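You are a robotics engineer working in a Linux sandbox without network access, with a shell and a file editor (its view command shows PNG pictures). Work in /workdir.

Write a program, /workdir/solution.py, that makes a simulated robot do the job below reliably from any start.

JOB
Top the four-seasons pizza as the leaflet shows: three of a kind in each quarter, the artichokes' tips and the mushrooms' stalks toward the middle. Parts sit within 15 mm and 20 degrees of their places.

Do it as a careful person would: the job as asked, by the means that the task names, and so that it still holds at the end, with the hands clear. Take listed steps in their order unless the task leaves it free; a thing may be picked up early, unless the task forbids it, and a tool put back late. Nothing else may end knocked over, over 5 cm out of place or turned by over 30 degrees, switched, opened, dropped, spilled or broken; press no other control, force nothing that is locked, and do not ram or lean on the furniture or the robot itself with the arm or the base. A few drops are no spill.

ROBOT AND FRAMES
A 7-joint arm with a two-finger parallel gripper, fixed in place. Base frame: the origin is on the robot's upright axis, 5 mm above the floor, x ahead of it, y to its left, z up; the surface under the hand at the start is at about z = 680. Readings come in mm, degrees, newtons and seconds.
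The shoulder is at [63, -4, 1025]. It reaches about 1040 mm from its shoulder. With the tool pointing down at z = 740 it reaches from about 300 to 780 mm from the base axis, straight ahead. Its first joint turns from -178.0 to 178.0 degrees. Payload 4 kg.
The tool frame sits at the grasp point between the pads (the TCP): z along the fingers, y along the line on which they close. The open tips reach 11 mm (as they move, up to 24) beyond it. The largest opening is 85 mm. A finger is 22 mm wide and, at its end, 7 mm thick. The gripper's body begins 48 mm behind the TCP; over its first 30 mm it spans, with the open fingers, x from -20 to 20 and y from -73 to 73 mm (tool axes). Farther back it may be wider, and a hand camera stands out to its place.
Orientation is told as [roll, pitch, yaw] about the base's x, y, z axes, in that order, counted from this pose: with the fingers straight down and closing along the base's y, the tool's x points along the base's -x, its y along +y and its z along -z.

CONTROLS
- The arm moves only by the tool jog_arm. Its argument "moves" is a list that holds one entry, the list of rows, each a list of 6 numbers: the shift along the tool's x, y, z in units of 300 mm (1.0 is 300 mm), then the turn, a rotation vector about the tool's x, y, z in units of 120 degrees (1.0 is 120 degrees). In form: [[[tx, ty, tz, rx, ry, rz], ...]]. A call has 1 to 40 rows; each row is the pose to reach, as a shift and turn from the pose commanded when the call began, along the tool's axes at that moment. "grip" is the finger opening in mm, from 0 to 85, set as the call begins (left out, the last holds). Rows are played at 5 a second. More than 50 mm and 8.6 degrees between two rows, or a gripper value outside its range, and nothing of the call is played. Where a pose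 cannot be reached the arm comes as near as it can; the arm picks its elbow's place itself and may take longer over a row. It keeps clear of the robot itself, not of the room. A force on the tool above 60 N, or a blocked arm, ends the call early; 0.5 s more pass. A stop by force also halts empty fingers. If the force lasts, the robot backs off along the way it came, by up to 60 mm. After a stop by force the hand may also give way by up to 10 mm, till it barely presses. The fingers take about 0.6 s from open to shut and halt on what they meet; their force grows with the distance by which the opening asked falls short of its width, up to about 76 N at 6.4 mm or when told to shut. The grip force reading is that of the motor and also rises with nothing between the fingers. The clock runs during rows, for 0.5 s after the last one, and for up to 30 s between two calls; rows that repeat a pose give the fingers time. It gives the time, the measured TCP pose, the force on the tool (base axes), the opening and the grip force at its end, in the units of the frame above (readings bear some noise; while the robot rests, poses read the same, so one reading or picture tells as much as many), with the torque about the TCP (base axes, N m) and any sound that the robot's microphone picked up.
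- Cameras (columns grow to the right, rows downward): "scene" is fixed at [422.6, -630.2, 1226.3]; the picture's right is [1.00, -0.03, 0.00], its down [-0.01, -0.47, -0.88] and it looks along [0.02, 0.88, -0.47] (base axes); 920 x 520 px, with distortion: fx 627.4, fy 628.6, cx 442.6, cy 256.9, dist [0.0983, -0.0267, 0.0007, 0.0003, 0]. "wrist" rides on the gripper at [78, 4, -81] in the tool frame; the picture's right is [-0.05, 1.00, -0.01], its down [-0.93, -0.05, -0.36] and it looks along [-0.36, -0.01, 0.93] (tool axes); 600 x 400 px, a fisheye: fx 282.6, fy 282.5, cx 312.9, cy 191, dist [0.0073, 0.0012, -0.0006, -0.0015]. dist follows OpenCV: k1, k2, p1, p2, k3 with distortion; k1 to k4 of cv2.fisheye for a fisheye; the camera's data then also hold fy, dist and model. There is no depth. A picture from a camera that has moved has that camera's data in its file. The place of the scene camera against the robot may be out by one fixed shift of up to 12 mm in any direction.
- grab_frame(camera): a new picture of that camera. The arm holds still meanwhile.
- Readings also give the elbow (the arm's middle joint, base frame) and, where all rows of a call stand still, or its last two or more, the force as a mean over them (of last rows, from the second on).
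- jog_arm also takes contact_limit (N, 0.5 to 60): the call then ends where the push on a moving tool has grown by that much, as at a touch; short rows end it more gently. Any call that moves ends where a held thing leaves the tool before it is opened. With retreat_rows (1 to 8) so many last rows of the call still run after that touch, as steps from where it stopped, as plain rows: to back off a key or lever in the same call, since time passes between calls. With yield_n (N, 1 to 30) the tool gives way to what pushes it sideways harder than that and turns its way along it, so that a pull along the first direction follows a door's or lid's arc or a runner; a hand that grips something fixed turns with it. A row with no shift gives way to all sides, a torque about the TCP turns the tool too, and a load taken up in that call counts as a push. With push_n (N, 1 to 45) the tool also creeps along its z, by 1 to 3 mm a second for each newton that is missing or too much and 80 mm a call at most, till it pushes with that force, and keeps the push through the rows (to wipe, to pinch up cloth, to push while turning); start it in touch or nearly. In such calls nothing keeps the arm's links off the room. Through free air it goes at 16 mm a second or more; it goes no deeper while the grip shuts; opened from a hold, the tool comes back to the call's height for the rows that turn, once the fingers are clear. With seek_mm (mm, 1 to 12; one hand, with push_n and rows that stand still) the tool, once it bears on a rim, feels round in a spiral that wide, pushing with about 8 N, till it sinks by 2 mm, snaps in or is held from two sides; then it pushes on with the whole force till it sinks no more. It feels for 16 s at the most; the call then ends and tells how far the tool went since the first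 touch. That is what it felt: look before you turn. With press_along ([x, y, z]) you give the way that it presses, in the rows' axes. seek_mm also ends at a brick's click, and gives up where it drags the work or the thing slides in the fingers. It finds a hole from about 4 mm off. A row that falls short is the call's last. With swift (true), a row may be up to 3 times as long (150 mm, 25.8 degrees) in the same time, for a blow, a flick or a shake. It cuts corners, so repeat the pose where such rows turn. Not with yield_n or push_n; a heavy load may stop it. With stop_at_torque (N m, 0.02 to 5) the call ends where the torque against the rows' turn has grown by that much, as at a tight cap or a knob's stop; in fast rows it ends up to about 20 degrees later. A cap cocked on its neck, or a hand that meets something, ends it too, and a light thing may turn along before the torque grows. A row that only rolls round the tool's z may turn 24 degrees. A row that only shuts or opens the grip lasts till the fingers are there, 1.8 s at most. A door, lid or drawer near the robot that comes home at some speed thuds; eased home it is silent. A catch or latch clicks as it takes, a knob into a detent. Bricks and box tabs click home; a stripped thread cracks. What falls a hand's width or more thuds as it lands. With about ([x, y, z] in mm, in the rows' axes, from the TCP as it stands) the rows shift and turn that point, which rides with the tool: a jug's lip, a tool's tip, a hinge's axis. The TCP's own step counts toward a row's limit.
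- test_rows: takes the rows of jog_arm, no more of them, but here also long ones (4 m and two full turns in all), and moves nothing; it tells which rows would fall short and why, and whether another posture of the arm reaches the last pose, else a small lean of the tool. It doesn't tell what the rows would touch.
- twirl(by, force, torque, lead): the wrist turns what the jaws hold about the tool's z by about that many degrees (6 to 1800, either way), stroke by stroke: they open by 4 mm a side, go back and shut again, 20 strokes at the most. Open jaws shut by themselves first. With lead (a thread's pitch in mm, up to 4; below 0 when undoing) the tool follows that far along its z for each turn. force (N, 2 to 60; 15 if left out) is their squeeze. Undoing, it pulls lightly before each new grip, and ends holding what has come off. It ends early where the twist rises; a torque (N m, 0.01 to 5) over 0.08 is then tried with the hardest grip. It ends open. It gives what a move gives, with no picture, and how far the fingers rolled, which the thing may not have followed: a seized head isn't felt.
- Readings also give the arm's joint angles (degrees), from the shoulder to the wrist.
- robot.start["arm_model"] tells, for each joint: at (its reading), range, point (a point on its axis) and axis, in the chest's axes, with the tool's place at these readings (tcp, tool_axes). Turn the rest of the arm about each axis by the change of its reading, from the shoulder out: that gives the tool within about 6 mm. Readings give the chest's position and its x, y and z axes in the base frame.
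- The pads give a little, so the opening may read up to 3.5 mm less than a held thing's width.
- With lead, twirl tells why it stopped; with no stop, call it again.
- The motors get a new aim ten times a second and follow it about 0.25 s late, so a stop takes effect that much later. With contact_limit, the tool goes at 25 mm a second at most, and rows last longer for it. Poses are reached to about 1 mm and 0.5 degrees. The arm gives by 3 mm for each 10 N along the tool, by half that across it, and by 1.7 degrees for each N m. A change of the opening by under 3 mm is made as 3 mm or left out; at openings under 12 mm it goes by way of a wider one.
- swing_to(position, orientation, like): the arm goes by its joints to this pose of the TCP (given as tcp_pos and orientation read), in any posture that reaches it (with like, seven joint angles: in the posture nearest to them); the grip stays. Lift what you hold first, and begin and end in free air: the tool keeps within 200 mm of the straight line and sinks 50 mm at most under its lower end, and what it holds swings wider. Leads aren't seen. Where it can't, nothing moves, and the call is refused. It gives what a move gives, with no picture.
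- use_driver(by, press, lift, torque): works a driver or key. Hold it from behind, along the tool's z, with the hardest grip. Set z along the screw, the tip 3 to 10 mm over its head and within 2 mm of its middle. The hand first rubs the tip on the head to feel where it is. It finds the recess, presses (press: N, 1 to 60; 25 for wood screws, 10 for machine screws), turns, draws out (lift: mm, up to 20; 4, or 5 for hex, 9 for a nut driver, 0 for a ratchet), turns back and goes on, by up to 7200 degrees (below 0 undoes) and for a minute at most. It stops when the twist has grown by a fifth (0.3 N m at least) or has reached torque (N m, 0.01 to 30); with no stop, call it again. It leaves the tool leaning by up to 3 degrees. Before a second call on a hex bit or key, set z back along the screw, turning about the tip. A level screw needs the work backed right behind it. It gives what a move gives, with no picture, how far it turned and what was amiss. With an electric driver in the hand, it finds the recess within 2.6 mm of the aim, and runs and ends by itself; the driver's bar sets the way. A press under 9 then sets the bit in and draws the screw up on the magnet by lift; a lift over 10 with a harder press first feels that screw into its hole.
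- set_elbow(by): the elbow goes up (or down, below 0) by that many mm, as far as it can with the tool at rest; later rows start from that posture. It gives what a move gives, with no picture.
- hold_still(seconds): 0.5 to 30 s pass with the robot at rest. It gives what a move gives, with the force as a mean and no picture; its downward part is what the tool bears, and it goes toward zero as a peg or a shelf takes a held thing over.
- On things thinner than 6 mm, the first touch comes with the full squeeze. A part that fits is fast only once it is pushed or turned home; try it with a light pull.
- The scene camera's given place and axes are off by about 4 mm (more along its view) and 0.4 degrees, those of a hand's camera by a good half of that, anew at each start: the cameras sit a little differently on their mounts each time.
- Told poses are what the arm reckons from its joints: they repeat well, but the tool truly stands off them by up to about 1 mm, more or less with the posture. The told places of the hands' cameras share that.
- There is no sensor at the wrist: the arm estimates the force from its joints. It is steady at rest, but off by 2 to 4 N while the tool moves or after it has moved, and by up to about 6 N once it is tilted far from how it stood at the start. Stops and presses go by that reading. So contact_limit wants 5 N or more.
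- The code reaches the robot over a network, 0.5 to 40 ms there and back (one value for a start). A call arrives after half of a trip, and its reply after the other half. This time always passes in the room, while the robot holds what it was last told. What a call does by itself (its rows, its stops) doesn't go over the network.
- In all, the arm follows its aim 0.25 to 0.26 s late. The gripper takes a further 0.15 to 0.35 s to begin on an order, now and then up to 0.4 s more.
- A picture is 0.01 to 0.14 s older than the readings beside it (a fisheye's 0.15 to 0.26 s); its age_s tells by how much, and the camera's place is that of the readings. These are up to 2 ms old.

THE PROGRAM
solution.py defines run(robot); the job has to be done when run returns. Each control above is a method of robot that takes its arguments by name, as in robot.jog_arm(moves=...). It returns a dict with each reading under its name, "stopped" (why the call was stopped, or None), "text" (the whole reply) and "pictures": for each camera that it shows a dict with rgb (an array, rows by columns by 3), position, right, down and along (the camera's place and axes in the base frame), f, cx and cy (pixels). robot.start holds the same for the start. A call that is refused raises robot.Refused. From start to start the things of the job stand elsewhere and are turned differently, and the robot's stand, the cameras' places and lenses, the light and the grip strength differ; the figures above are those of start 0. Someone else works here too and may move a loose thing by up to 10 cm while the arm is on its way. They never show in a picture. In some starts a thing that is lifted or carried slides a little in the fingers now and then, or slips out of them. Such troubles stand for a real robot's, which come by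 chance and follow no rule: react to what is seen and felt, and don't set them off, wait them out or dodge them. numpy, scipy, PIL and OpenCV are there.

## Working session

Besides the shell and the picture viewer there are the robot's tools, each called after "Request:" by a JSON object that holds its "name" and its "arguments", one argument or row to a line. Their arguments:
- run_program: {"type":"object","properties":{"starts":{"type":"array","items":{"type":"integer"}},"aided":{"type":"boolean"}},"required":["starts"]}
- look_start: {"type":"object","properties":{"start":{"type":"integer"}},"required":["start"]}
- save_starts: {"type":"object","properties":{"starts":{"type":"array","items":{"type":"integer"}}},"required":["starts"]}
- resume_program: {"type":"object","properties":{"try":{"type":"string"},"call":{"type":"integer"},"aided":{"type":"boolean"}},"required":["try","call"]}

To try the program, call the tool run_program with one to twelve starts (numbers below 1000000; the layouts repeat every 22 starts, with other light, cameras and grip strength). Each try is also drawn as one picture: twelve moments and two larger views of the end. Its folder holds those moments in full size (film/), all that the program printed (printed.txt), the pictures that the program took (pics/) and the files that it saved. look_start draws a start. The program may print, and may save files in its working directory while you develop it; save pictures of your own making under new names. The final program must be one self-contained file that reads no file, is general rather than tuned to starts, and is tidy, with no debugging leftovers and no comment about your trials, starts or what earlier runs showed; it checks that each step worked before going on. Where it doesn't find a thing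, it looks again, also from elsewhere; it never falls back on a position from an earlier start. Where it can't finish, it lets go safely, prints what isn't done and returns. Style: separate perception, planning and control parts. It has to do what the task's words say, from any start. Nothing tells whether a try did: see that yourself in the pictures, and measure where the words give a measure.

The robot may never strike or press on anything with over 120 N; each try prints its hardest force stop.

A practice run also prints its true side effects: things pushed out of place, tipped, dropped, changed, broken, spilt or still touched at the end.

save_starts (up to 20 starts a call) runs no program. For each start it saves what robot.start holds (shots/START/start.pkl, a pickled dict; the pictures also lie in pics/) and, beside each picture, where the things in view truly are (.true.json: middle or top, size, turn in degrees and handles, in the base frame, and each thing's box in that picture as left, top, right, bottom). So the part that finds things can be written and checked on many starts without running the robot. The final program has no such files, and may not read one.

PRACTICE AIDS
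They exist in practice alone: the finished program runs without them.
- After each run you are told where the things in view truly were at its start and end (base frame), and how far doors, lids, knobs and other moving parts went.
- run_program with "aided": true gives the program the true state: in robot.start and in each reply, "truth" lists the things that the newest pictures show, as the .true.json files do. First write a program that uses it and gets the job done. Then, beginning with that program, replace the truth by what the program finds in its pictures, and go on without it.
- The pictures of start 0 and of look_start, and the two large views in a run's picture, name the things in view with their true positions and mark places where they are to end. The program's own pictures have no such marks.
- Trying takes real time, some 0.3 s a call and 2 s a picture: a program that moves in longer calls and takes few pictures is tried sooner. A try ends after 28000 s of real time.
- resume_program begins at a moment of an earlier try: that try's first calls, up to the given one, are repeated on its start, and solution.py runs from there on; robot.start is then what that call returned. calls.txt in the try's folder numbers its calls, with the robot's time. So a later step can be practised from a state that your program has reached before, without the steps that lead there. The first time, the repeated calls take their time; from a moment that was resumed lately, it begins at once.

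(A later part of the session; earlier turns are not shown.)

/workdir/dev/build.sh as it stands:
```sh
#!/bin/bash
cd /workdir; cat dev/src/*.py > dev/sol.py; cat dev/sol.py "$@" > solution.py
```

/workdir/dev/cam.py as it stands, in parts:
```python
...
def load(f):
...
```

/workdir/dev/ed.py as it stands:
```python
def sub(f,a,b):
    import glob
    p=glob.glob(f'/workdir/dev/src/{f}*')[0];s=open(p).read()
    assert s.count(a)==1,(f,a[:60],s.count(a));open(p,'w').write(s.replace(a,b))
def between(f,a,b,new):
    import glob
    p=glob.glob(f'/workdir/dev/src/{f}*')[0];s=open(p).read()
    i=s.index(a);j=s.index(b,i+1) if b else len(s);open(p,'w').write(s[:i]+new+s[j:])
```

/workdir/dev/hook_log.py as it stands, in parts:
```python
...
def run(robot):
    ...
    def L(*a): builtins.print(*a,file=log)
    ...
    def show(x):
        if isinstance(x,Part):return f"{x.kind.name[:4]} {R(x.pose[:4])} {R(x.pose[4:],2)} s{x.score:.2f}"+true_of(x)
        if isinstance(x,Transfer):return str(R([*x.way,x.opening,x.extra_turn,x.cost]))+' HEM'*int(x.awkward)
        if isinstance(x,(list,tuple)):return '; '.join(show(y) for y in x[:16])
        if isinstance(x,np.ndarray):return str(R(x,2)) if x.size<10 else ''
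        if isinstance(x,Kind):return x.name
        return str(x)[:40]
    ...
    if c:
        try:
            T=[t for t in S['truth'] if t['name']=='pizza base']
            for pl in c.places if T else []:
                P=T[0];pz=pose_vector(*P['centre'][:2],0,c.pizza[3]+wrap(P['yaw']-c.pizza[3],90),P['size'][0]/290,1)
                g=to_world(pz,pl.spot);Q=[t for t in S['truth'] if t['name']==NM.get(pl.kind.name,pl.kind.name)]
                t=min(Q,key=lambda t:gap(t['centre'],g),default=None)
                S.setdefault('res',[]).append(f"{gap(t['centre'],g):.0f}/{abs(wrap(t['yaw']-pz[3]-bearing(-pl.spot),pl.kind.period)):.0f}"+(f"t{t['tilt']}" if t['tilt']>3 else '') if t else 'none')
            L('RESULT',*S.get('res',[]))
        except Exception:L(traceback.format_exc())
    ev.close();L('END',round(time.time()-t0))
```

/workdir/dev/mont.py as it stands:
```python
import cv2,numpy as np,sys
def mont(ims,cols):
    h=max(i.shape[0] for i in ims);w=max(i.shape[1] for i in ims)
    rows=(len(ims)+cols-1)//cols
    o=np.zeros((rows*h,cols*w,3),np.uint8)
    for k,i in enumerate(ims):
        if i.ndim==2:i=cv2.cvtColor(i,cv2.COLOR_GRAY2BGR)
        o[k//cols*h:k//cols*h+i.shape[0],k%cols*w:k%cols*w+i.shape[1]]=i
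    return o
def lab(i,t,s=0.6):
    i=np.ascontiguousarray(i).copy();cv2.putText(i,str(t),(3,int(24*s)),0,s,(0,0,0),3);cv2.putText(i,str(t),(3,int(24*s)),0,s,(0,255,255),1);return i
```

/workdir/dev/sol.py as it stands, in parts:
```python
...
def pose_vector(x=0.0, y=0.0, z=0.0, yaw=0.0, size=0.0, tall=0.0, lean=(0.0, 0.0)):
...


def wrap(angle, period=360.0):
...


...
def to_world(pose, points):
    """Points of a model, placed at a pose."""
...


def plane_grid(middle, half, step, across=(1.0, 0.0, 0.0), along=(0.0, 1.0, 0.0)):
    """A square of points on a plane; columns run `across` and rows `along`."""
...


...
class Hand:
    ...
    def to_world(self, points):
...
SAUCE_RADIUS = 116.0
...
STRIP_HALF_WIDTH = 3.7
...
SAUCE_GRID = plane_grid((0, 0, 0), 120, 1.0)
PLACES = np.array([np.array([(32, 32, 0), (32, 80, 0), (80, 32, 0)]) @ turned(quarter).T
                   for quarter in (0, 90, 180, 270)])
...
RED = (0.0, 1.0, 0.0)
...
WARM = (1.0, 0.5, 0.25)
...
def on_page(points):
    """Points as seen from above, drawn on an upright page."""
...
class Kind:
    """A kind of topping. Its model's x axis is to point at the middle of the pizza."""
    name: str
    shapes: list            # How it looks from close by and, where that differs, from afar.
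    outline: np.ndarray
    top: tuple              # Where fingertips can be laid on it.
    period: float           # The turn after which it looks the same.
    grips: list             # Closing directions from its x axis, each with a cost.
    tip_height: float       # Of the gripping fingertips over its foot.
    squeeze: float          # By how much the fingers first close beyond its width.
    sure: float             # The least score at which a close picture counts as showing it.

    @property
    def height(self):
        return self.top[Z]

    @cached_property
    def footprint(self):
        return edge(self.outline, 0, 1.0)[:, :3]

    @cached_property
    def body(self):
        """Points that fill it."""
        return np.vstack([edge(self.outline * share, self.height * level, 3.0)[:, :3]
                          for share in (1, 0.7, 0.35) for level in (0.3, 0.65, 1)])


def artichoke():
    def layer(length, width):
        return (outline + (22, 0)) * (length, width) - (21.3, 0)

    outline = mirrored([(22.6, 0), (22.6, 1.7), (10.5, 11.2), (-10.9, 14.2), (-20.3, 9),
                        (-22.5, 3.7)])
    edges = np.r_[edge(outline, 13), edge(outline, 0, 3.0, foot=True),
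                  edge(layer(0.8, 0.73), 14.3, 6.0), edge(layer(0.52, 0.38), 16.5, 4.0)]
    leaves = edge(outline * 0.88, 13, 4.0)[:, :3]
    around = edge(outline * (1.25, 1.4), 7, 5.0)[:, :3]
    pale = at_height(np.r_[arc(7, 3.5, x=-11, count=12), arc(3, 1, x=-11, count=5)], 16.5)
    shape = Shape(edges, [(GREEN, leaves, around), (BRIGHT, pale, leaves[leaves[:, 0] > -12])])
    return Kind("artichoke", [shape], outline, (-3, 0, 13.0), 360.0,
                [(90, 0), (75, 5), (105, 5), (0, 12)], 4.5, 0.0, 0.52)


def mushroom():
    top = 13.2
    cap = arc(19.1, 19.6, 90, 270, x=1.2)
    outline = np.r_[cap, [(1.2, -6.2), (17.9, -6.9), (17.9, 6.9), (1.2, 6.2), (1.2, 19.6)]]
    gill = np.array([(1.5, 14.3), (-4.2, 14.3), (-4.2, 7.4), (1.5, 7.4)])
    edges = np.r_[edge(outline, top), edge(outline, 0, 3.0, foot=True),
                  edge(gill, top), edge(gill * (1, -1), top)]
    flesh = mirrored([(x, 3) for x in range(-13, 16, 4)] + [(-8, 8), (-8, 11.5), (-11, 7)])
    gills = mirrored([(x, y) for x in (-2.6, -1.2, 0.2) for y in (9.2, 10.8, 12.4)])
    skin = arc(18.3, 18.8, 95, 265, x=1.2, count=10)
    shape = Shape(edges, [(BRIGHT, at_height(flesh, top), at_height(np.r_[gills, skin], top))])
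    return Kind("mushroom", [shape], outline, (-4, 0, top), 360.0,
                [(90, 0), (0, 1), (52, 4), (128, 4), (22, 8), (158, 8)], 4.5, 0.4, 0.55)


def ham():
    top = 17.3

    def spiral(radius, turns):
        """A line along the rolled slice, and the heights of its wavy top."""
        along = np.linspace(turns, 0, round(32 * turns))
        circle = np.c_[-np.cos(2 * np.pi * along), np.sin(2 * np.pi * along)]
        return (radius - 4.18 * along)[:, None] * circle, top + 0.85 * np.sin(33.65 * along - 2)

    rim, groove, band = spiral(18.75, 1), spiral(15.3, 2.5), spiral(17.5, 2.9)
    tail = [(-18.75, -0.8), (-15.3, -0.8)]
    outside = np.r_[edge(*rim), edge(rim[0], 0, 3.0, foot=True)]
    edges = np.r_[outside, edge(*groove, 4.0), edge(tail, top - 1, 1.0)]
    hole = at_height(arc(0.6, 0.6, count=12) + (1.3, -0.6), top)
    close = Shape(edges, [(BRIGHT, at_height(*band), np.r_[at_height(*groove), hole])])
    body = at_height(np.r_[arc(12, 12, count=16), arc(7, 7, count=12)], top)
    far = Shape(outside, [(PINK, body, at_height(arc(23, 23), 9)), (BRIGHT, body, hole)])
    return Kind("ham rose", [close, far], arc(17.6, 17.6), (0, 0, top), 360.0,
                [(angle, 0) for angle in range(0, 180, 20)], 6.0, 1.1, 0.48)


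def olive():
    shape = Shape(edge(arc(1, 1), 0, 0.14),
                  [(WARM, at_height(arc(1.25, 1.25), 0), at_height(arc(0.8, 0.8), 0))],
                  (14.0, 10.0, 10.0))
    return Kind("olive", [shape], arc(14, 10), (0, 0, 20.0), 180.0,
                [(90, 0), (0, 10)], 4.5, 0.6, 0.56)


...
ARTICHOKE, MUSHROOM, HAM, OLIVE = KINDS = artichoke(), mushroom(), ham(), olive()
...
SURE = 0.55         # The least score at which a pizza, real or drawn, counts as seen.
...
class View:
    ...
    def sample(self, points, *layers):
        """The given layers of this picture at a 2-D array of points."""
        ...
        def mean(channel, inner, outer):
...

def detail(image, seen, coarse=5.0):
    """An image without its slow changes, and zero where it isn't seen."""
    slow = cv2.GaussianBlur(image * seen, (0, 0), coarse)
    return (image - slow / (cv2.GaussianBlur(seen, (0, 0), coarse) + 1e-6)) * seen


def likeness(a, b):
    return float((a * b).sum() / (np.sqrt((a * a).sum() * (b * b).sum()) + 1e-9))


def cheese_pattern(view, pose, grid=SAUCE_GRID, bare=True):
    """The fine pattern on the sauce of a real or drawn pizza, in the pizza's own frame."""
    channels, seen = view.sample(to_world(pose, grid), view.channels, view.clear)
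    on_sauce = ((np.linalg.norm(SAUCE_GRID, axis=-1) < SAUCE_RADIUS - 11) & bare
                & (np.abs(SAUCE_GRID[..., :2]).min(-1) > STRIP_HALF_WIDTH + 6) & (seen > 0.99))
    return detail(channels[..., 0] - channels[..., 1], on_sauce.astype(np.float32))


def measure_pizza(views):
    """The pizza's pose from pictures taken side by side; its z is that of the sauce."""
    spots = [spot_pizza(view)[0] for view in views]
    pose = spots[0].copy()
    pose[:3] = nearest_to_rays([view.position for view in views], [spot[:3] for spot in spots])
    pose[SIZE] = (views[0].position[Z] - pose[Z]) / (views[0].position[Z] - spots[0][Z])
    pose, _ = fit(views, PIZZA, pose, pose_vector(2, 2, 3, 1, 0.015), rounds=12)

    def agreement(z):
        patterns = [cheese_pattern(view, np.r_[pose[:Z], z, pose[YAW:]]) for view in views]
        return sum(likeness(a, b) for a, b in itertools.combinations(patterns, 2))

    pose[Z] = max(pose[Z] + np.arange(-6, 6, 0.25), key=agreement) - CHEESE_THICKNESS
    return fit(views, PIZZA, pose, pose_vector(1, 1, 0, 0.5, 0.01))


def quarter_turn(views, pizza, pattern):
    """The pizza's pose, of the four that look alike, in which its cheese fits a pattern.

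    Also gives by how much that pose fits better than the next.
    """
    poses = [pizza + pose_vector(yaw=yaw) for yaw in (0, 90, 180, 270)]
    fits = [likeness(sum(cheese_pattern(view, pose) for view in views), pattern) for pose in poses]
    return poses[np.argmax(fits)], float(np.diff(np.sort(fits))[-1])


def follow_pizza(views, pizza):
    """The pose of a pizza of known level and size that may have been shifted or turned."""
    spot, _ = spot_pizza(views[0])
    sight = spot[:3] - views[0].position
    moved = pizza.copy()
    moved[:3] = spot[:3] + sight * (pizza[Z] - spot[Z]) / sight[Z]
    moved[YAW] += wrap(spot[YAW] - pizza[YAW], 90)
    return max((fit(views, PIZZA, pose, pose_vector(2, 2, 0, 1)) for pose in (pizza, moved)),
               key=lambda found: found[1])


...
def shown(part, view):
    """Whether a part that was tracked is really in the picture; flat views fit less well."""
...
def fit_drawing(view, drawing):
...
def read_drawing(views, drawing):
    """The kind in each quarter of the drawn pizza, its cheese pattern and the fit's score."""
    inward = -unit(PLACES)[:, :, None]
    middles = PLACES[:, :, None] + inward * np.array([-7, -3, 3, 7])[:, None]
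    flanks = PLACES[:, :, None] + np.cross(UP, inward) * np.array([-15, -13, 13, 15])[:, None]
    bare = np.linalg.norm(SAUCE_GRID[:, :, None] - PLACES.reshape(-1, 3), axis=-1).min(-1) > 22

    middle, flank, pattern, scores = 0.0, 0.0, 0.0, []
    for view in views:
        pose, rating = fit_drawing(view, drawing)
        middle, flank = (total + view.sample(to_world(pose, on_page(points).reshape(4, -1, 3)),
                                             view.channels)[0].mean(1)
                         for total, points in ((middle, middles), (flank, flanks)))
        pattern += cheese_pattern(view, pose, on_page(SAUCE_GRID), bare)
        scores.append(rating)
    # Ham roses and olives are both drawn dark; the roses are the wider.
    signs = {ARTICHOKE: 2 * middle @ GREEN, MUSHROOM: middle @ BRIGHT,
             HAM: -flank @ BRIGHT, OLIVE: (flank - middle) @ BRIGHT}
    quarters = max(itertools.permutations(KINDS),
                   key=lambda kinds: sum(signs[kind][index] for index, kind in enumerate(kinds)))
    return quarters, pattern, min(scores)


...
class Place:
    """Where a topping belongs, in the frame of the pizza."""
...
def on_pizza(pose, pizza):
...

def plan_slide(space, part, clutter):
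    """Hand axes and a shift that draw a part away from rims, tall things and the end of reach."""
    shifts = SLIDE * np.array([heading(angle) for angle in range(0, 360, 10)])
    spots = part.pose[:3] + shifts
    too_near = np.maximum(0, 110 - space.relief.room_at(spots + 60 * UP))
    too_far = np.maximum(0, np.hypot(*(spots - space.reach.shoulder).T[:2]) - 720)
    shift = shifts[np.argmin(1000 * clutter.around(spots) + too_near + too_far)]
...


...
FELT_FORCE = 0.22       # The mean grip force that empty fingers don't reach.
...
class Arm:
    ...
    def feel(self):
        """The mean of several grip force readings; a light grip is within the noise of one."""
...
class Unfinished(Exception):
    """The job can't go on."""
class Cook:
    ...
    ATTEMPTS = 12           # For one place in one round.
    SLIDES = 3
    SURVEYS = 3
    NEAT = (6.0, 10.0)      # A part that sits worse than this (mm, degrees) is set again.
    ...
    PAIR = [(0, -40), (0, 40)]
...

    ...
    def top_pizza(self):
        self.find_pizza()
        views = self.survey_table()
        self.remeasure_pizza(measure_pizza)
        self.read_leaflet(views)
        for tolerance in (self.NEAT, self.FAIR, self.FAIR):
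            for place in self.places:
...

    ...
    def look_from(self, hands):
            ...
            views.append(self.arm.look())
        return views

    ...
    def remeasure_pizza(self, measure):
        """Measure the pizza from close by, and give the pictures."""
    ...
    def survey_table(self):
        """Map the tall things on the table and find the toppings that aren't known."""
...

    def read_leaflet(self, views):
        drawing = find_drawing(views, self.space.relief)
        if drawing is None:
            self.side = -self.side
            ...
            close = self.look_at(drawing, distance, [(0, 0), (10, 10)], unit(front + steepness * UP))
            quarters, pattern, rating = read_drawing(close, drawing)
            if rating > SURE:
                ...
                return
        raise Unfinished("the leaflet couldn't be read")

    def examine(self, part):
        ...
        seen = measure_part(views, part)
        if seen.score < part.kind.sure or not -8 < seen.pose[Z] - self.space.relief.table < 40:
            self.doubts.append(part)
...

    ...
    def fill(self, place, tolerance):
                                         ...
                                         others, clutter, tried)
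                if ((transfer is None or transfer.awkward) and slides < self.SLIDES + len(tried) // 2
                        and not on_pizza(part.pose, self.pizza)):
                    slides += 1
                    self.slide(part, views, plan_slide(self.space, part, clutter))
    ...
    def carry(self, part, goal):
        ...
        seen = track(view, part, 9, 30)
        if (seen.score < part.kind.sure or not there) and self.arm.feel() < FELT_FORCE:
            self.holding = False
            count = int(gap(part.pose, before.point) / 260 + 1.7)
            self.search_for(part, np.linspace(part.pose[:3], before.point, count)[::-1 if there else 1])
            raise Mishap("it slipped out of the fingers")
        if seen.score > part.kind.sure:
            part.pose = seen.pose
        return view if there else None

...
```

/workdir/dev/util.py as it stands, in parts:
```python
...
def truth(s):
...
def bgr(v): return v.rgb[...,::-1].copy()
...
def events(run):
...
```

```bash
cd /workdir && python3 - <<'EOF'
import sys;sys.path.insert(0,'/workdir/dev')
from ed import *
sub('10','4.5, 0.0, 0.52)','4.5, 0.0, 0.42)');sub('10','0.4, 0.55)','0.4, 0.5)');sub('10','1.1, 0.48)','1.1, 0.42)');sub('10','0.6, 0.56)','0.6, 0.52)')
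sub('80','if seen.score < part.kind.sure or not -8','if seen.score < part.kind.sure + 0.07 or not -8')
sub('80','''        if (seen.score < part.kind.sure or not there) and self.arm.feel() < FELT_FORCE:
            self.holding = False
''','''        if shown(seen, view):
            part.pose = seen.pose
        elif self.arm.feel() < FELT_FORCE:
            self.holding = False
''')
sub('80','''        if seen.score > part.kind.sure:
            part.pose = seen.pose
        return view''','''        return view''')
sub('80','''                if ((transfer is None or transfer.awkward) and slides < self.SLIDES + len(tried) // 2
                        and not on_pizza(part.pose, self.pizza)):
''','''                if not on_pizza(part.pose, self.pizza) and better_slid(part, transfer, slides, tried):
''')
sub('80','    SLIDES = 3\n','')
sub('60','''
    @property
    def awkward(self):
        return self.area_met > 11 or self.cost > 55
''','')
sub('60','def plan_slide(','''def better_slid(part, transfer, slides, tried):
    """Whether to slide a part (once more) before taking it.

    An olive may roll, and it stands high enough to be gripped above a rim.
    """
    if transfer is None:
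        return True
    patience = (0 if part.kind is OLIVE else 3) + len(tried) // 2
    return slides < patience and (transfer.area_met > 11 or transfer.cost > 55)


def plan_slide(''')
s=open('dev/hook_log.py').read().replace("x.awkward","x.area_met>11 or x.cost>55");open('dev/hook_log.py','w').write(s)
EOF
cat > dev/t_speck.py <<'EOF'
from util import *
C=[]
for d in sorted(glob.glob('runs/020*'))+['runs/018_start8','runs/018_start13','runs/018_start20','runs/015_start11','runs/011_start1','runs/011_start5']:
    V,E=events(d[5:]);s=int(d.split('start')[1])
    pv,pz=[(a[0],r[0]) for n,a,r in E if n=='measure_pizza'][-1];lv,dr=[a for n,a,r in E if n=='read_drawing'][0]
    ty=[t for t in truth(s) if t['name']=='pizza base'][0]['yaw'];pz=pz.copy();pz[3]=ty+wrap(pz[3]-ty,90)
    G=plane_grid((0,0,0),120,.5)
    A=[v.sample(to_world(pz,G),bgr(v),v.clear) for v in pv];B=[v.sample(to_world(fit_drawing(v,dr)[0],on_page(G)),bgr(v),v.clear) for v in lv]
    C.append((s,A,B));print(s,round(wrap(ty-dr[3])),end='; ')
pickle.dump(C,open('dev/speck.pkl','wb'))
cv2.imwrite('view/a.jpg',np.vstack([np.hstack([np.mean([x[0] for x in c[k]],0) for c in C[:3]]) for k in(1,2)]))
EOF
python3 dev/t_speck.py
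```

```text
12 -1; 16 51; 17 48; 3 50; 6 32; 7 -19; 8 31; 13 -56; 20 -19; 11 -9; 1 56; 5 55; [ WARN:0@9.326] global loadsave.cpp:1063 imwrite_ Unsupported depth image for selected encoder is fallbacked to CV_8U.
```

View /workdir/view/a.jpg

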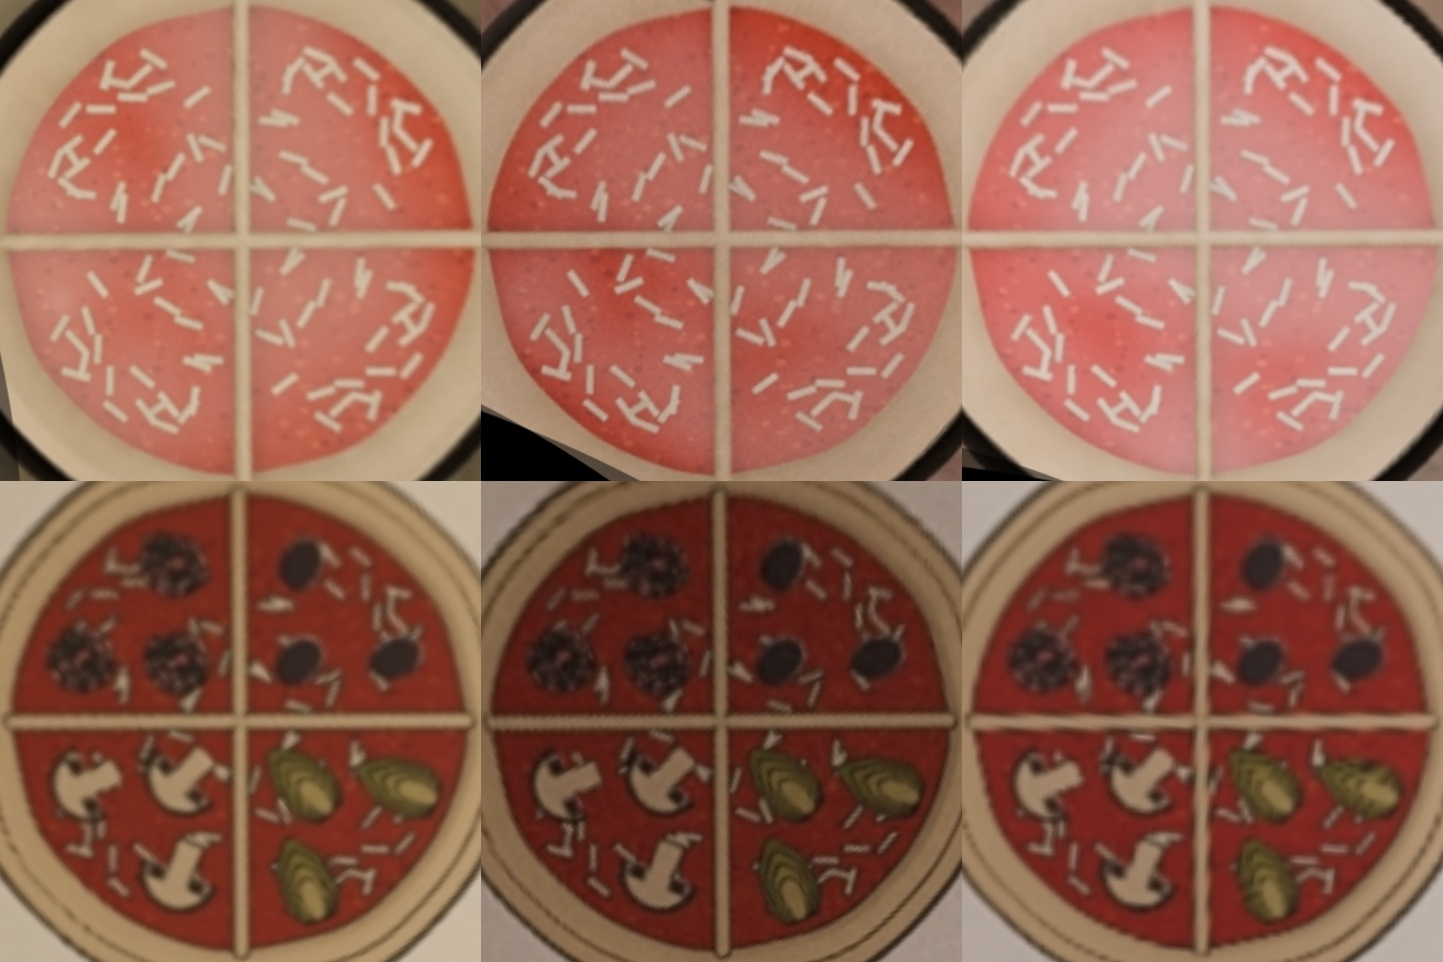

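```bash
cd /workdir && cat > dev/t_speck2.py <<'EOF'
from util import *
C=pickle.load(open('dev/speck.pkl','rb'))
def specks(im,seen,er=1.5,co=3.):
    im=cv2.GaussianBlur(im.astype(np.float32),(0,0),1)[::2,::2];seen=seen[::2,::2]
    b,g,r=cv2.split(np.log(im+12));red=r-g
    ok=(red>ndimage.percentile_filter(red,75,21)*.8)&(red>.15)&(seen>.99)&(np.linalg.norm(SAUCE_GRID,axis=-1)<112)&(red>.5*np.percentile(red,70)*KK)
    ok=(ndimage.distance_transform_edt(ok)>er).astype(np.float32)
    d=detail(r+g*.5,ok,co);s=d[ok>0].std();return np.clip(d,-3*s,3*s)
for er,co in((1.5,3),(2.5,3),(2.5,2),(3.5,3)):
  o=[]
  for s,A,B in C:
    KK=0;a=sum(specks(*x,er,co) for x in A);KK=1.5;b=sum(specks(*x,er,co) for x in B)
    f=[likeness(np.rot90(a,k),b) for k in range(4)];o.append(f"{f[0]:.2f}/{max(f[1:]):.2f}".replace('0.','.'))
  print(er,co,*o)
EOF
python3 dev/t_speck2.py
```

```text
1.5 3 .18/.09 .17/.08 .16/.09 .17/.10 .18/.09 .17/.07 .07/.04 .17/.09 .16/.09 .19/.08 .13/.08 .17/.08
2.5 3 .18/.04 .15/.03 .17/.07 .16/.08 .16/.05 .15/.04 .11/.05 .16/.03 .16/.05 .20/.04 .11/.04 .15/.04
2.5 2 .14/.04 .11/.02 .12/.05 .12/.06 .12/.05 .12/.03 .07/.04 .12/.03 .13/.04 .16/.04 .08/.03 .12/.03
3.5 3 .18/.01 .13/.01 .17/.05 .15/.05 .14/.02 .13/.02 .13/.04 .14/-.01 .16/.02 .20/.02 .10/.03 .13/.00
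```

```bash
cd /workdir && python3 - <<'EOF'
import sys;sys.path.insert(0,'/workdir/dev')
from ed import *
between('30','def detail(','def likeness','''def detail(image, seen, coarse):
    """An image without its slow changes, and zero where it isn't seen."""
    seen = seen.astype(np.float32)
    slow = cv2.GaussianBlur(image * seen, (0, 0), coarse)
    return (image - slow / (cv2.GaussianBlur(seen, (0, 0), coarse) + 1e-6)) * seen


''')
between('30','def cheese_pattern','def measure_pizza','''def cheese_pattern(view, pose):
    """The pattern of the cheese on the sauce, in the pizza's own frame."""
    channels, seen = view.sample(to_world(pose, SAUCE_GRID), view.channels, view.clear)
    on_sauce = ((np.linalg.norm(SAUCE_GRID, axis=-1) < SAUCE_RADIUS - 11)
                & (np.abs(SAUCE_GRID[..., :2]).min(-1) > STRIP_HALF_WIDTH + 6) & (seen > 0.99))
    return detail(channels[..., 0] - channels[..., 1], on_sauce, 5)


def speck_pattern(view, grid):
    """The faint specks in the bare sauce of a real or drawn pizza, at the points of a grid."""
    channels, seen = view.sample(grid, view.channels, view.clear)
    red = channels @ RED
    bare = ((red > 0.8 * ndimage.percentile_filter(red, 75, 21)) & (red > 0.6 * np.percentile(red, 70))
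            & (np.linalg.norm(SAUCE_GRID, axis=-1) < SAUCE_RADIUS - 4) & (seen > 0.99))
    bare = ndimage.distance_transform_edt(bare) > 3.5
    specks = detail(channels @ WARM, bare, 3)
    return np.tanh(specks / np.sqrt(4 * (specks ** 2).sum() / (bare.sum() + 1) + 1e-9))


''')
between('30','def quarter_turn','def follow_pizza','''def quarter_turn(views, pizza, specks):
    """The pizza's pose, of the four that look alike, whose specks lie most like the drawn ones."""
    seen = sum(speck_pattern(view, to_world(pizza, SAUCE_GRID)) for view in views)
    turns = max(range(4), key=lambda turns: likeness(np.rot90(seen, turns), specks))
    return pizza + pose_vector(yaw=90 * turns)


''')
sub('45','its cheese pattern and','its sauce\'s specks and')
sub('45','''    bare = np.linalg.norm(SAUCE_GRID[:, :, None] - PLACES.reshape(-1, 3), axis=-1).min(-1) > 22

    middle, flank, pattern, scores''','''    middle, flank, specks, scores''')
sub('45','pattern += cheese_pattern(view, pose, on_page(SAUCE_GRID), bare)','specks += speck_pattern(view, to_world(pose, on_page(SAUCE_GRID)))')
sub('45','quarters, pattern, min','quarters, specks, min')
sub('80','''        self.remeasure_pizza(measure_pizza)
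        self.read_leaflet(views)
''','''        quarters, specks = self.read_leaflet(views)
        self.pizza = quarter_turn(self.remeasure_pizza(measure_pizza), self.pizza, specks)
        self.places = [Place(kind, spot) for kind in KINDS for spot in PLACES[quarters.index(kind)]]
''')
sub('80','''        self.pizza = quarter_turn(self.remeasure_pizza(measure_pizza), self.pizza, specks)
''','''        views = self.remeasure_pizza(measure_pizza)
        self.pizza = quarter_turn(views, self.pizza, specks)
''')
sub('80','''        views = self.survey_table()
        quarters, specks = self.read_leaflet(views)
''','''        quarters, specks = self.read_leaflet(self.survey_table())
''')
between('80','            quarters, pattern, rating','        raise Unfinished("the leaflet couldn','''            quarters, specks, rating = read_drawing(close, drawing)
            if rating > SURE:
                return quarters, specks
''')
sub('80','''    def read_leaflet(self, views):
''','''    def read_leaflet(self, views):
        """The kind in each quarter of the leaflet's pizza, and the specks in its sauce."""
''')
s=open('dev/hook_log.py').read().replace("L('RESULT',*S.get('res',[]))","L('RESULT',*S.get('res',[]),f\"quarter {wrap(T[0]['yaw']-c.pizza[3]):.0f}\" if T else c.pizza.round(1))");open('dev/hook_log.py','w').write(s)
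EOF
cat > dev/t_speck.py <<'EOF'
from util import *
for d in sorted(glob.glob('runs/020*'))+sorted(glob.glob('runs/018*'))+['runs/015_start11','runs/011_start1','runs/011_start5']:
    V,E=events(d[5:]);s=int(d.split('start')[1])
    pv,pz=[(a[0],r[0]) for n,a,r in E if n=='measure_pizza'][-1];lv,dr=[a for n,a,r in E if n=='read_drawing'][0]
    ty=[t for t in truth(s) if t['name']=='pizza base'][0]['yaw'];sp=read_drawing(lv,dr)[1]
    seen=sum(speck_pattern(v,to_world(pz,SAUCE_GRID)) for v in pv);f=np.sort([likeness(np.rot90(seen,k),sp) for k in range(4)])
    print(s,round(wrap(quarter_turn(pv,pz,sp)[3]-ty)),f[-2:],end='; ')
EOF
python3 dev/t_speck.py
```

```text
12 0 [0.01 0.13]; 16 0 [0.01 0.1 ]; 17 0 [0.05 0.12]; 3 1 [0.05 0.1 ]; 6 0 [0.03 0.11]; 7 0 [0.02 0.08]; 13 0 [0.   0.11]; 17 1 [0.04 0.11]; 20 0 [0.02 0.12]; 6 0 [0.03 0.09]; 7 0 [0.04 0.07]; 8 0 [0.04 0.12]; 11 0 [0.03 0.15]; 1 0 [0.02 0.04]; 5 1 [0.01 0.1 ]; 
```

```bash
cd /workdir && wc -l dev/src/*.py && bash dev/build.sh dev/hook_log.py && ls runs | tail -8
```

```text
  110 dev/src/00_head.py
  219 dev/src/10_models.py
  135 dev/src/20_view.py
  117 dev/src/30_pizza.py
   80 dev/src/35_relief.py
  172 dev/src/40_parts.py
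   58 dev/src/45_leaflet.py
  102 dev/src/50_arm_model.py
  110 dev/src/55_space.py
  174 dev/src/60_transfer.py
  102 dev/src/70_arm.py
  438 dev/src/80_cook.py
 1817 total
019_start6
019_start7
020_start12
020_start16
020_start17
020_start3
020_start6
020_start7
```

```bash
cd /workdir && cat dev/src/80_cook.py
```

```text
class Mishap(Exception):
    """A step didn't work out; the part has to be looked at again."""


class Unfinished(Exception):
    """The job can't go on."""


class Cook:
    """The job from start to end, and what is known about the table."""
    ATTEMPTS = 12           # For one place in one round.
    SURVEYS = 3
    NEAT = (6.0, 10.0)      # A part that sits worse than this (mm, degrees) is set again.
    FAIR = (11.0, 16.0)     # This will do in the last check, or if it can't be set better.
    PAIR = [(0, -40), (0, 40)]
    SQUARE = [(-45, -55), (-45, 55), (65, 55), (65, -55)]

    def __init__(self, robot):
        self.arm = Arm(robot)
        self.first_view = View(robot.start["pictures"]["wrist"], self.arm.hand, self.arm.opening)
        self.reach = Reach(robot.start)
        self.space = Space(self.reach, self.first_view)
        self.side = 1 if self.arm.joints[6] > 0 else -1
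        self.pizza = None
        self.places, self.parts, self.doubts = [], [], []
        self.holding = False
        self.surveys = 0

    def top_pizza(self):
        self.find_pizza()
        quarters, specks = self.read_leaflet(self.survey_table())
        views = self.remeasure_pizza(measure_pizza)
        self.pizza = quarter_turn(views, self.pizza, specks)
        self.places = [Place(kind, spot) for kind in KINDS for spot in PLACES[quarters.index(kind)]]
        for tolerance in (self.NEAT, self.FAIR, self.FAIR):
            for place in self.places:
                self.fill(place, tolerance)
            self.inspect()
            if not self.empty_places():
                return

    def empty_places(self):
        return [place for place in self.places if not self.filled(place, self.FAIR)]

    def filled(self, place, tolerance):
        return any(place.holds(self.pizza, part, tolerance) for part in self.parts)

    # Moving

    def move(self, path, opening=None):
        """Go through poses that end in free air, where the hand stands as it was told."""
        if path is None:
            raise Mishap("there is no free way")
        arrived = self.arm.follow(path, opening)
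        self.arm.commanded = self.arm.hand
        if not arrived:
            raise Mishap("a move ended early")

    def travel(self, goal, opening=None):
        if self.arm.tangled:
            self.untangle()
        self.move(self.space.route(self.arm.commanded, goal), opening)

    def lower(self, goal):
        """Go down to a pose, slowly at the end, or to just over what the hand meets.

        Gives the height that is left.
        """
        for limit in (TOUCH_FORCE, TOUCH_FORCE + 3):
            height = self.arm.commanded.point[Z] - goal.point[Z]
            rises = [height] + [rise for rise in (10, 7.5, 5.5, 4, 2.5, 1.2, 0) if rise < height]
            arrived = self.arm.follow([goal.shifted(rise * UP) for rise in rises], contact_limit=limit)
            left = self.arm.hand.point[Z] - goal.point[Z]
            if arrived and left < 0.9:
                return 0.0
            self.move([goal.shifted((left + 4) * UP)])
            if left < HOVER - 7:
                break
        self.move([goal.shifted((left + 0.5) * UP)])
        return left + 0.5

    def press(self, goal):
        """Go down by small steps, from over a pose to under it, till the hand presses lightly."""
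        self.move([goal.shifted(rise * UP) for rise in (14, 8, 5.5)])
        pushes = []
        for rise in np.arange(4, -7.5, -0.8):
            self.arm.follow([goal.shifted(rise * UP)])
            pushes.append(self.arm.push)
            if pushes[-1] - np.median(pushes[:4]) > LIGHT_PRESS:
                return
        raise Mishap("the fingertips didn't come to rest on it")

    def rise(self):
        start = self.arm.commanded
        path = [self.reach.eased(start.shifted(rise * UP)) for rise in (3, 9, 18, HOVER + 4)]
        if not self.arm.follow(path):
            self.move(path[-1:])
        self.arm.commanded = self.arm.hand

    def let_go(self):
        self.arm.follow([], self.arm.opening + LET_GO + 1, rest=4)
        self.holding = False

    def withdraw(self):
        """Put down what is held, where the hand is, and lift the hand clear."""
        if self.holding:
            hand = self.arm.commanded
            with contextlib.suppress(Mishap):
                self.lower(Hand(np.r_[hand.point[:2], self.space.relief.table + 28], hand.axes))
            self.let_go()
        if self.space.relief and self.arm.hand.point[Z] < self.pizza[Z] + 100:
            with contextlib.suppress(Mishap):
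                self.rise()

    def untangle(self):
        """High over the table, swing a tangled arm back into its usual posture."""
        hand = self.arm.commanded
        high = np.r_[hand.point[:2], self.pizza[Z] + SURVEY_HEIGHT]
        self.arm.follow([Hand(high, hand.axes)])
        out = self.reach.outward(high)
        for lean in (30, 55, 0):
            goal = self.reach.eased(hand_at(high, out + 180, -lean * heading(out + 90)[:2]))
            if self.arm.swing(goal, self.reach.joints(goal)[0]):
                return

    # Looking

    def look_from(self, hands):
        views = []
        for hand in hands:
            self.travel(hand)
            views.append(self.arm.look())
        return views

    def look_at(self, target, distance, offsets, toward=None):
        for stretch in (1.0, 1.25, 1.6):
            hands = self.space.viewpoints(target, distance * stretch, offsets, self.arm.hand, toward)
            if hands:
                return self.look_from(hands)
        raise Mishap("there is no room to look")

    def swing_to(self, goal):
        """Rise to a pose's height and go there, with the elbow up."""
        hand = self.arm.commanded
        self.move([self.reach.eased(hand.shifted(UP * max(0, goal.point[Z] - hand.point[Z])))])
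        if not self.arm.swing(goal, self.reach.joints(goal)[0]):
            self.move(self.reach.line(self.arm.commanded, goal))

    def find_pizza(self):
        view = self.first_view
        for direction in (0, 45, -45, None):
            pizza, rating = spot_pizza(view)
            if rating > SURE:
                out = self.reach.outward(pizza)
                hands = [self.space.looking_down(pizza[:3] + SURVEY_HEIGHT * UP + aside * self.side
                                                 * heading(out + 90), out - 90 * self.side)
                         for aside in (-15, 95)]
                self.swing_to(hands[0])
                views = [self.arm.look()] + self.look_from(hands[1:])
                error = mount_error(views)
                self.arm.mount_error += error
                for view in views:
                    view.position += view.hand.axes @ error
                self.pizza, rating = measure_pizza(views)
                if rating > SURE:
                    return
            if direction is not None:
                camera = 520 * heading(direction) + (self.first_view.position[Z] + 100) * UP
                self.swing_to(self.space.looking_down(camera, direction - 90 * self.side))
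                view = self.arm.look()
        raise Unfinished("the pizza wasn't found")

    def remeasure_pizza(self, measure):
        """Measure the pizza from close by, and give the pictures."""
        for distance in (270, 400):
            with contextlib.suppress(Mishap):
                views = self.look_at(self.pizza, distance, self.PAIR)
                pizza, rating = measure(views)
                if rating > SURE and abs(pizza[Z] - self.pizza[Z]) < 12:
                    self.pizza = pizza
                    return views
        raise Unfinished("the pizza is lost from sight")

    def survey_table(self):
        """Map the tall things on the table and find the toppings that aren't known."""
        self.surveys += 1
        rows = [self.look_from(row) for row in self.space.survey(self.pizza, self.side)]
        pairs = [pair for row in rows for pair in zip(row, row[1:])]
        self.space.relief = Relief(pairs, self.pizza, self.pizza[Z] - SAUCE_OVER_TABLE)
        views = [view for row in rows for view in row]
        self.add_parts(self.sightings(views, self.pizza, 720))
        return views

    def sightings(self, views, middle, half):
        """What looks like toppings of the kinds of which too few are known."""
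        like = pose_vector(*middle[:2], self.pizza[Z] - 7, 0, self.pizza[SIZE], USUAL_TALL)
        found = find_parts(views, list(filter(self.lacks, KINDS)), like, half, self.space.relief)
        return [part for part in found if self.is_new(part)]

    def lacks(self, kind):
        return sum(part.kind is kind for part in self.parts) < len(PLACES[0])

    def is_new(self, part):
        return all(gap(part.pose, known.pose) > 14 for known in self.parts)

    def add_parts(self, found):
        """Take the likeliest of the sightings till three of each kind are known."""
        def doubted(part):
            return sum(old.kind is part.kind and gap(old.pose, part.pose) < 12 for old in self.doubts)

        for part in sorted(found, key=lambda part: 0.15 * doubted(part) - part.score):
            if self.lacks(part.kind) and doubted(part) < 2 and self.is_new(part):
                self.parts.append(part)

    def search_for(self, part, spots):
        """Look for a lost part round one spot after another."""
        self.parts.remove(part)
        found = []
        for spot in (np.r_[spot[:2], self.pizza[Z]] for spot in spots):
            with contextlib.suppress(Mishap):
                found += self.sightings(self.look_at(spot, 270, self.SQUARE), spot, 190)
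            if any(new.kind is part.kind and new.score > SURE for new in found):
                break
        self.add_parts(found)

    def read_leaflet(self, views):
        """The kind in each quarter of the leaflet's pizza, and the specks in its sauce."""
        drawing = find_drawing(views, self.space.relief)
        if drawing is None:
            self.side = -self.side
            drawing = find_drawing(self.survey_table(), self.space.relief)
        if drawing is None:
            raise Unfinished("the leaflet wasn't found")
        front = heading(drawing[YAW] - 90)
        for distance, steepness in ((190, 1.5), (260, 1.2)):
            close = self.look_at(drawing, distance, [(0, 0), (10, 10)], unit(front + steepness * UP))
            quarters, specks, rating = read_drawing(close, drawing)
            if rating > SURE:
                return quarters, specks
        raise Unfinished("the leaflet couldn't be read")

    def examine(self, part):
        """Measure a part from close by, and give the pictures."""
        views = self.look_at(part.pose, 185, self.PAIR)
        seen = measure_part(views, part)
        if seen.score < part.kind.sure + 0.07 or not -8 < seen.pose[Z] - self.space.relief.table < 40:
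            self.doubts.append(part)
            self.search_for(part, [part.pose])
            raise Mishap("it wasn't where it had been seen")
        part.pose, part.score = seen.pose, seen.score
        return views

    def confirm(self, part, shift, turn, earlier=()):
        """See that a part lies about where it should; earlier pictures help to tell its level."""
        view = self.arm.look()
        seen = track(view, refine([*earlier, view], part) if earlier else part, shift, turn)
        if not shown(seen, view):
            raise Mishap("it wasn't between the fingers")
        part.pose = seen.pose

    def inspect(self):
        """Measure the pizza and all that lies on it anew."""
        before = self.pizza
        views = self.remeasure_pizza(lambda views: follow_pizza(views, before))
        lost = []
        for part in [part for part in self.parts if on_pizza(part.pose, before)]:
            part.pose = carried(part.pose, *(hand_at(pose[:3], pose[YAW]) for pose in (before, self.pizza)))
            seen = max((track(view, part, 6, 15) for view in views), key=lambda found: found.score)
            if seen.score < LIKELY:
                lost.append(part)
            elif gap(seen.pose, part.pose) > 3 or part.kind is not HAM:
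                part.pose = seen.pose
        for part in lost:
            with contextlib.suppress(Mishap):
                self.examine(part)

    # Handling

    def fill(self, place, tolerance):
        tried, settings, slides = [], 0, 0
        for _ in range(self.ATTEMPTS):
            if self.filled(place, tolerance if settings < 3 else self.FAIR):
                return
            try:
                part = self.choose(place)
                if part is None:
                    return
                views = self.examine(part)
                if place.holds(self.pizza, part, tolerance):
                    return
                clutter = Clutter(views, part)
                others = [other for other in self.parts if other is not part]
                transfer = plan_transfer(self.space, part, place.pose(self.pizza, part), self.pizza,
                                         others, clutter, tried)
                if not on_pizza(part.pose, self.pizza) and better_slid(part, transfer, slides, tried):
                    slides += 1
                    self.slide(part, views, plan_slide(self.space, part, clutter))
                    continue
                if transfer is None:
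                    part.score -= 1
                    raise Mishap("it is out of reach")
                tried.append(grasp_pose(part, *transfer.way)[0])
                self.take(part, views, transfer)
                self.set_down(part, place, transfer.extra_turn)
                settings += 1
            except Mishap as mishap:
                print(f"{place.kind.name}: {mishap}")
                self.withdraw()

    def choose(self, place):
        """The part for a place: one astray on the pizza first, else a far one that is seen well."""
        def spare():
            return [part for part in self.parts if part.kind is place.kind
                    and not any(other.holds(self.pizza, part, self.FAIR)
                                for other in self.places if other is not place)]

        if not spare() and self.surveys < self.SURVEYS:
            self.side = -self.side
            self.survey_table()
        return max(spare(), default=None, key=lambda part: (
            on_pizza(part.pose, self.pizza) + part.score + gap(part.pose, self.reach.shoulder) / 800))

    def slide(self, part, views, plan):
        """Lay the fingertips on a part and draw it to where it is easier to take."""
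        if plan is None:
            raise Mishap("there is no room to slide it")
        axes, shift = plan
        self.travel(self.reach.eased(touch_pose(part, axes).shifted(HOVER * UP)), 50)
        self.confirm(part, 4.5, 0, views)
        self.arm.follow([], SLIDE_OPENING, rest=4)
        self.press(touch_pose(part, axes))
        start = self.arm.commanded
        self.arm.follow([start.shifted(share * shift) for share in np.linspace(0.1, 1, 10)])
        part.pose[:2] += 0.8 * (self.arm.hand.point - start.point)[:2]
        self.rise()

    def take(self, part, views, transfer):
        """Grip a part; where a finger meets the rim of its dish, grip it above the rim."""
        grasp, _ = grasp_pose(part, *transfer.way)
        self.travel(self.reach.eased(grasp.shifted(HOVER * UP)), transfer.opening)
        self.confirm(part, 4.5, 0, views)
        grasp, width = grasp_pose(part, *transfer.way)
        # The fingers grow longer as they close, so the open ones feel ahead by that much.
        growth = tip_reach(width) - tip_reach(transfer.opening)
        left = self.lower(grasp.shifted(-growth * UP))
        if part.kind.tip_height + left > part.kind.height - 2.5:
            raise Mishap("a finger met something beside it")
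        self.move([grasp.shifted(left * UP)])
        self.confirm(part, 4.5, 0)
        self.grip(part, transfer.opening)

    def grip(self, part, opening):
        """Close lightly on a part, a little further each time, till the fingers feel it.

        They open in between, because they make no small steps.
        """
        middle, width = between_pads(part, self.arm.hand)
        for squeeze in part.kind.squeeze + 0.35 * np.arange(10):
            steady = self.arm.follow([], width - squeeze, rest=4)
            force = self.arm.feel()
            if force > (HOLDING_FORCE if steady else FELT_FORCE):
                self.holding = True
                part.pose[:3] -= middle * self.arm.hand.axes[:, 1]
                return
            self.arm.follow([], opening, rest=4)
            if not steady:
                break
        raise Mishap("the fingers closed on nothing")

    def carry(self, part, goal):
        """Carry a part to over a goal and see how it lies in the fingers. Gives the picture."""
        before = self.arm.hand
        over = self.reach.eased(hand_to_bring(part.pose, before, goal).shifted(HOVER * UP))
        there = False
        with contextlib.suppress(Mishap):
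            if before.point[Z] < self.pizza[Z] + 45:
                self.rise()
            self.travel(over)
            there = True
        part.pose = carried(part.pose, before, self.arm.hand)
        view = self.arm.look()
        seen = track(view, part, 9, 30)
        if shown(seen, view):
            part.pose = seen.pose
        elif self.arm.feel() < FELT_FORCE:
            self.holding = False
            count = int(gap(part.pose, before.point) / 260 + 1.7)
            self.search_for(part, np.linspace(part.pose[:3], before.point, count)[::-1 if there else 1])
            raise Mishap("it slipped out of the fingers")
        return view if there else None

    def set_down(self, part, place, extra_turn):
        inspected = False
        for _ in range(4):
            goal = place.pose(self.pizza, part) + pose_vector(yaw=extra_turn)
            view = self.carry(part, goal)
            if view is not None and (inspected or pizza_in_place(view, self.pizza)):
                break
            if view is not None:
                before, inspected = self.arm.hand, True
                self.parts.remove(part)
                try:
                    self.inspect()
                finally:
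                    part.pose = carried(part.pose, before, self.arm.hand)
                    self.parts.append(part)
        else:
            raise Mishap("its place wasn't reached")

        before = self.arm.hand
        release = hand_to_bring(part.pose, before, goal)
        fingers = release.to_world(finger_points(self.arm.opening + LET_GO + 1))
        self.lower(release.shifted(max(0.8, headroom(fingers, self.pizza)) * UP))
        part.pose = carried(part.pose, before, self.arm.hand)
        part.pose[Z] = self.pizza[Z]
        self.let_go()
        self.rise()
        try:
            self.confirm(part, 9, 15)
        except Mishap:
            self.examine(part)


def run(robot):
    cook = Cook(robot)
    try:
        cook.top_pizza()
    except (Mishap, Unfinished, robot.Refused) as trouble:
        print(f"Stopped: {trouble}.")
        with contextlib.suppress(Mishap, robot.Refused):
            cook.withdraw()
    missing = [place.kind.name for place in cook.empty_places()]
    if not cook.places:
        print("Not done: no topping is on the pizza.")
    elif missing:
        print("Not done: these places are empty or off: " + ", ".join(missing) + ".")
    else:
        print("All twelve toppings are in their places.")
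```

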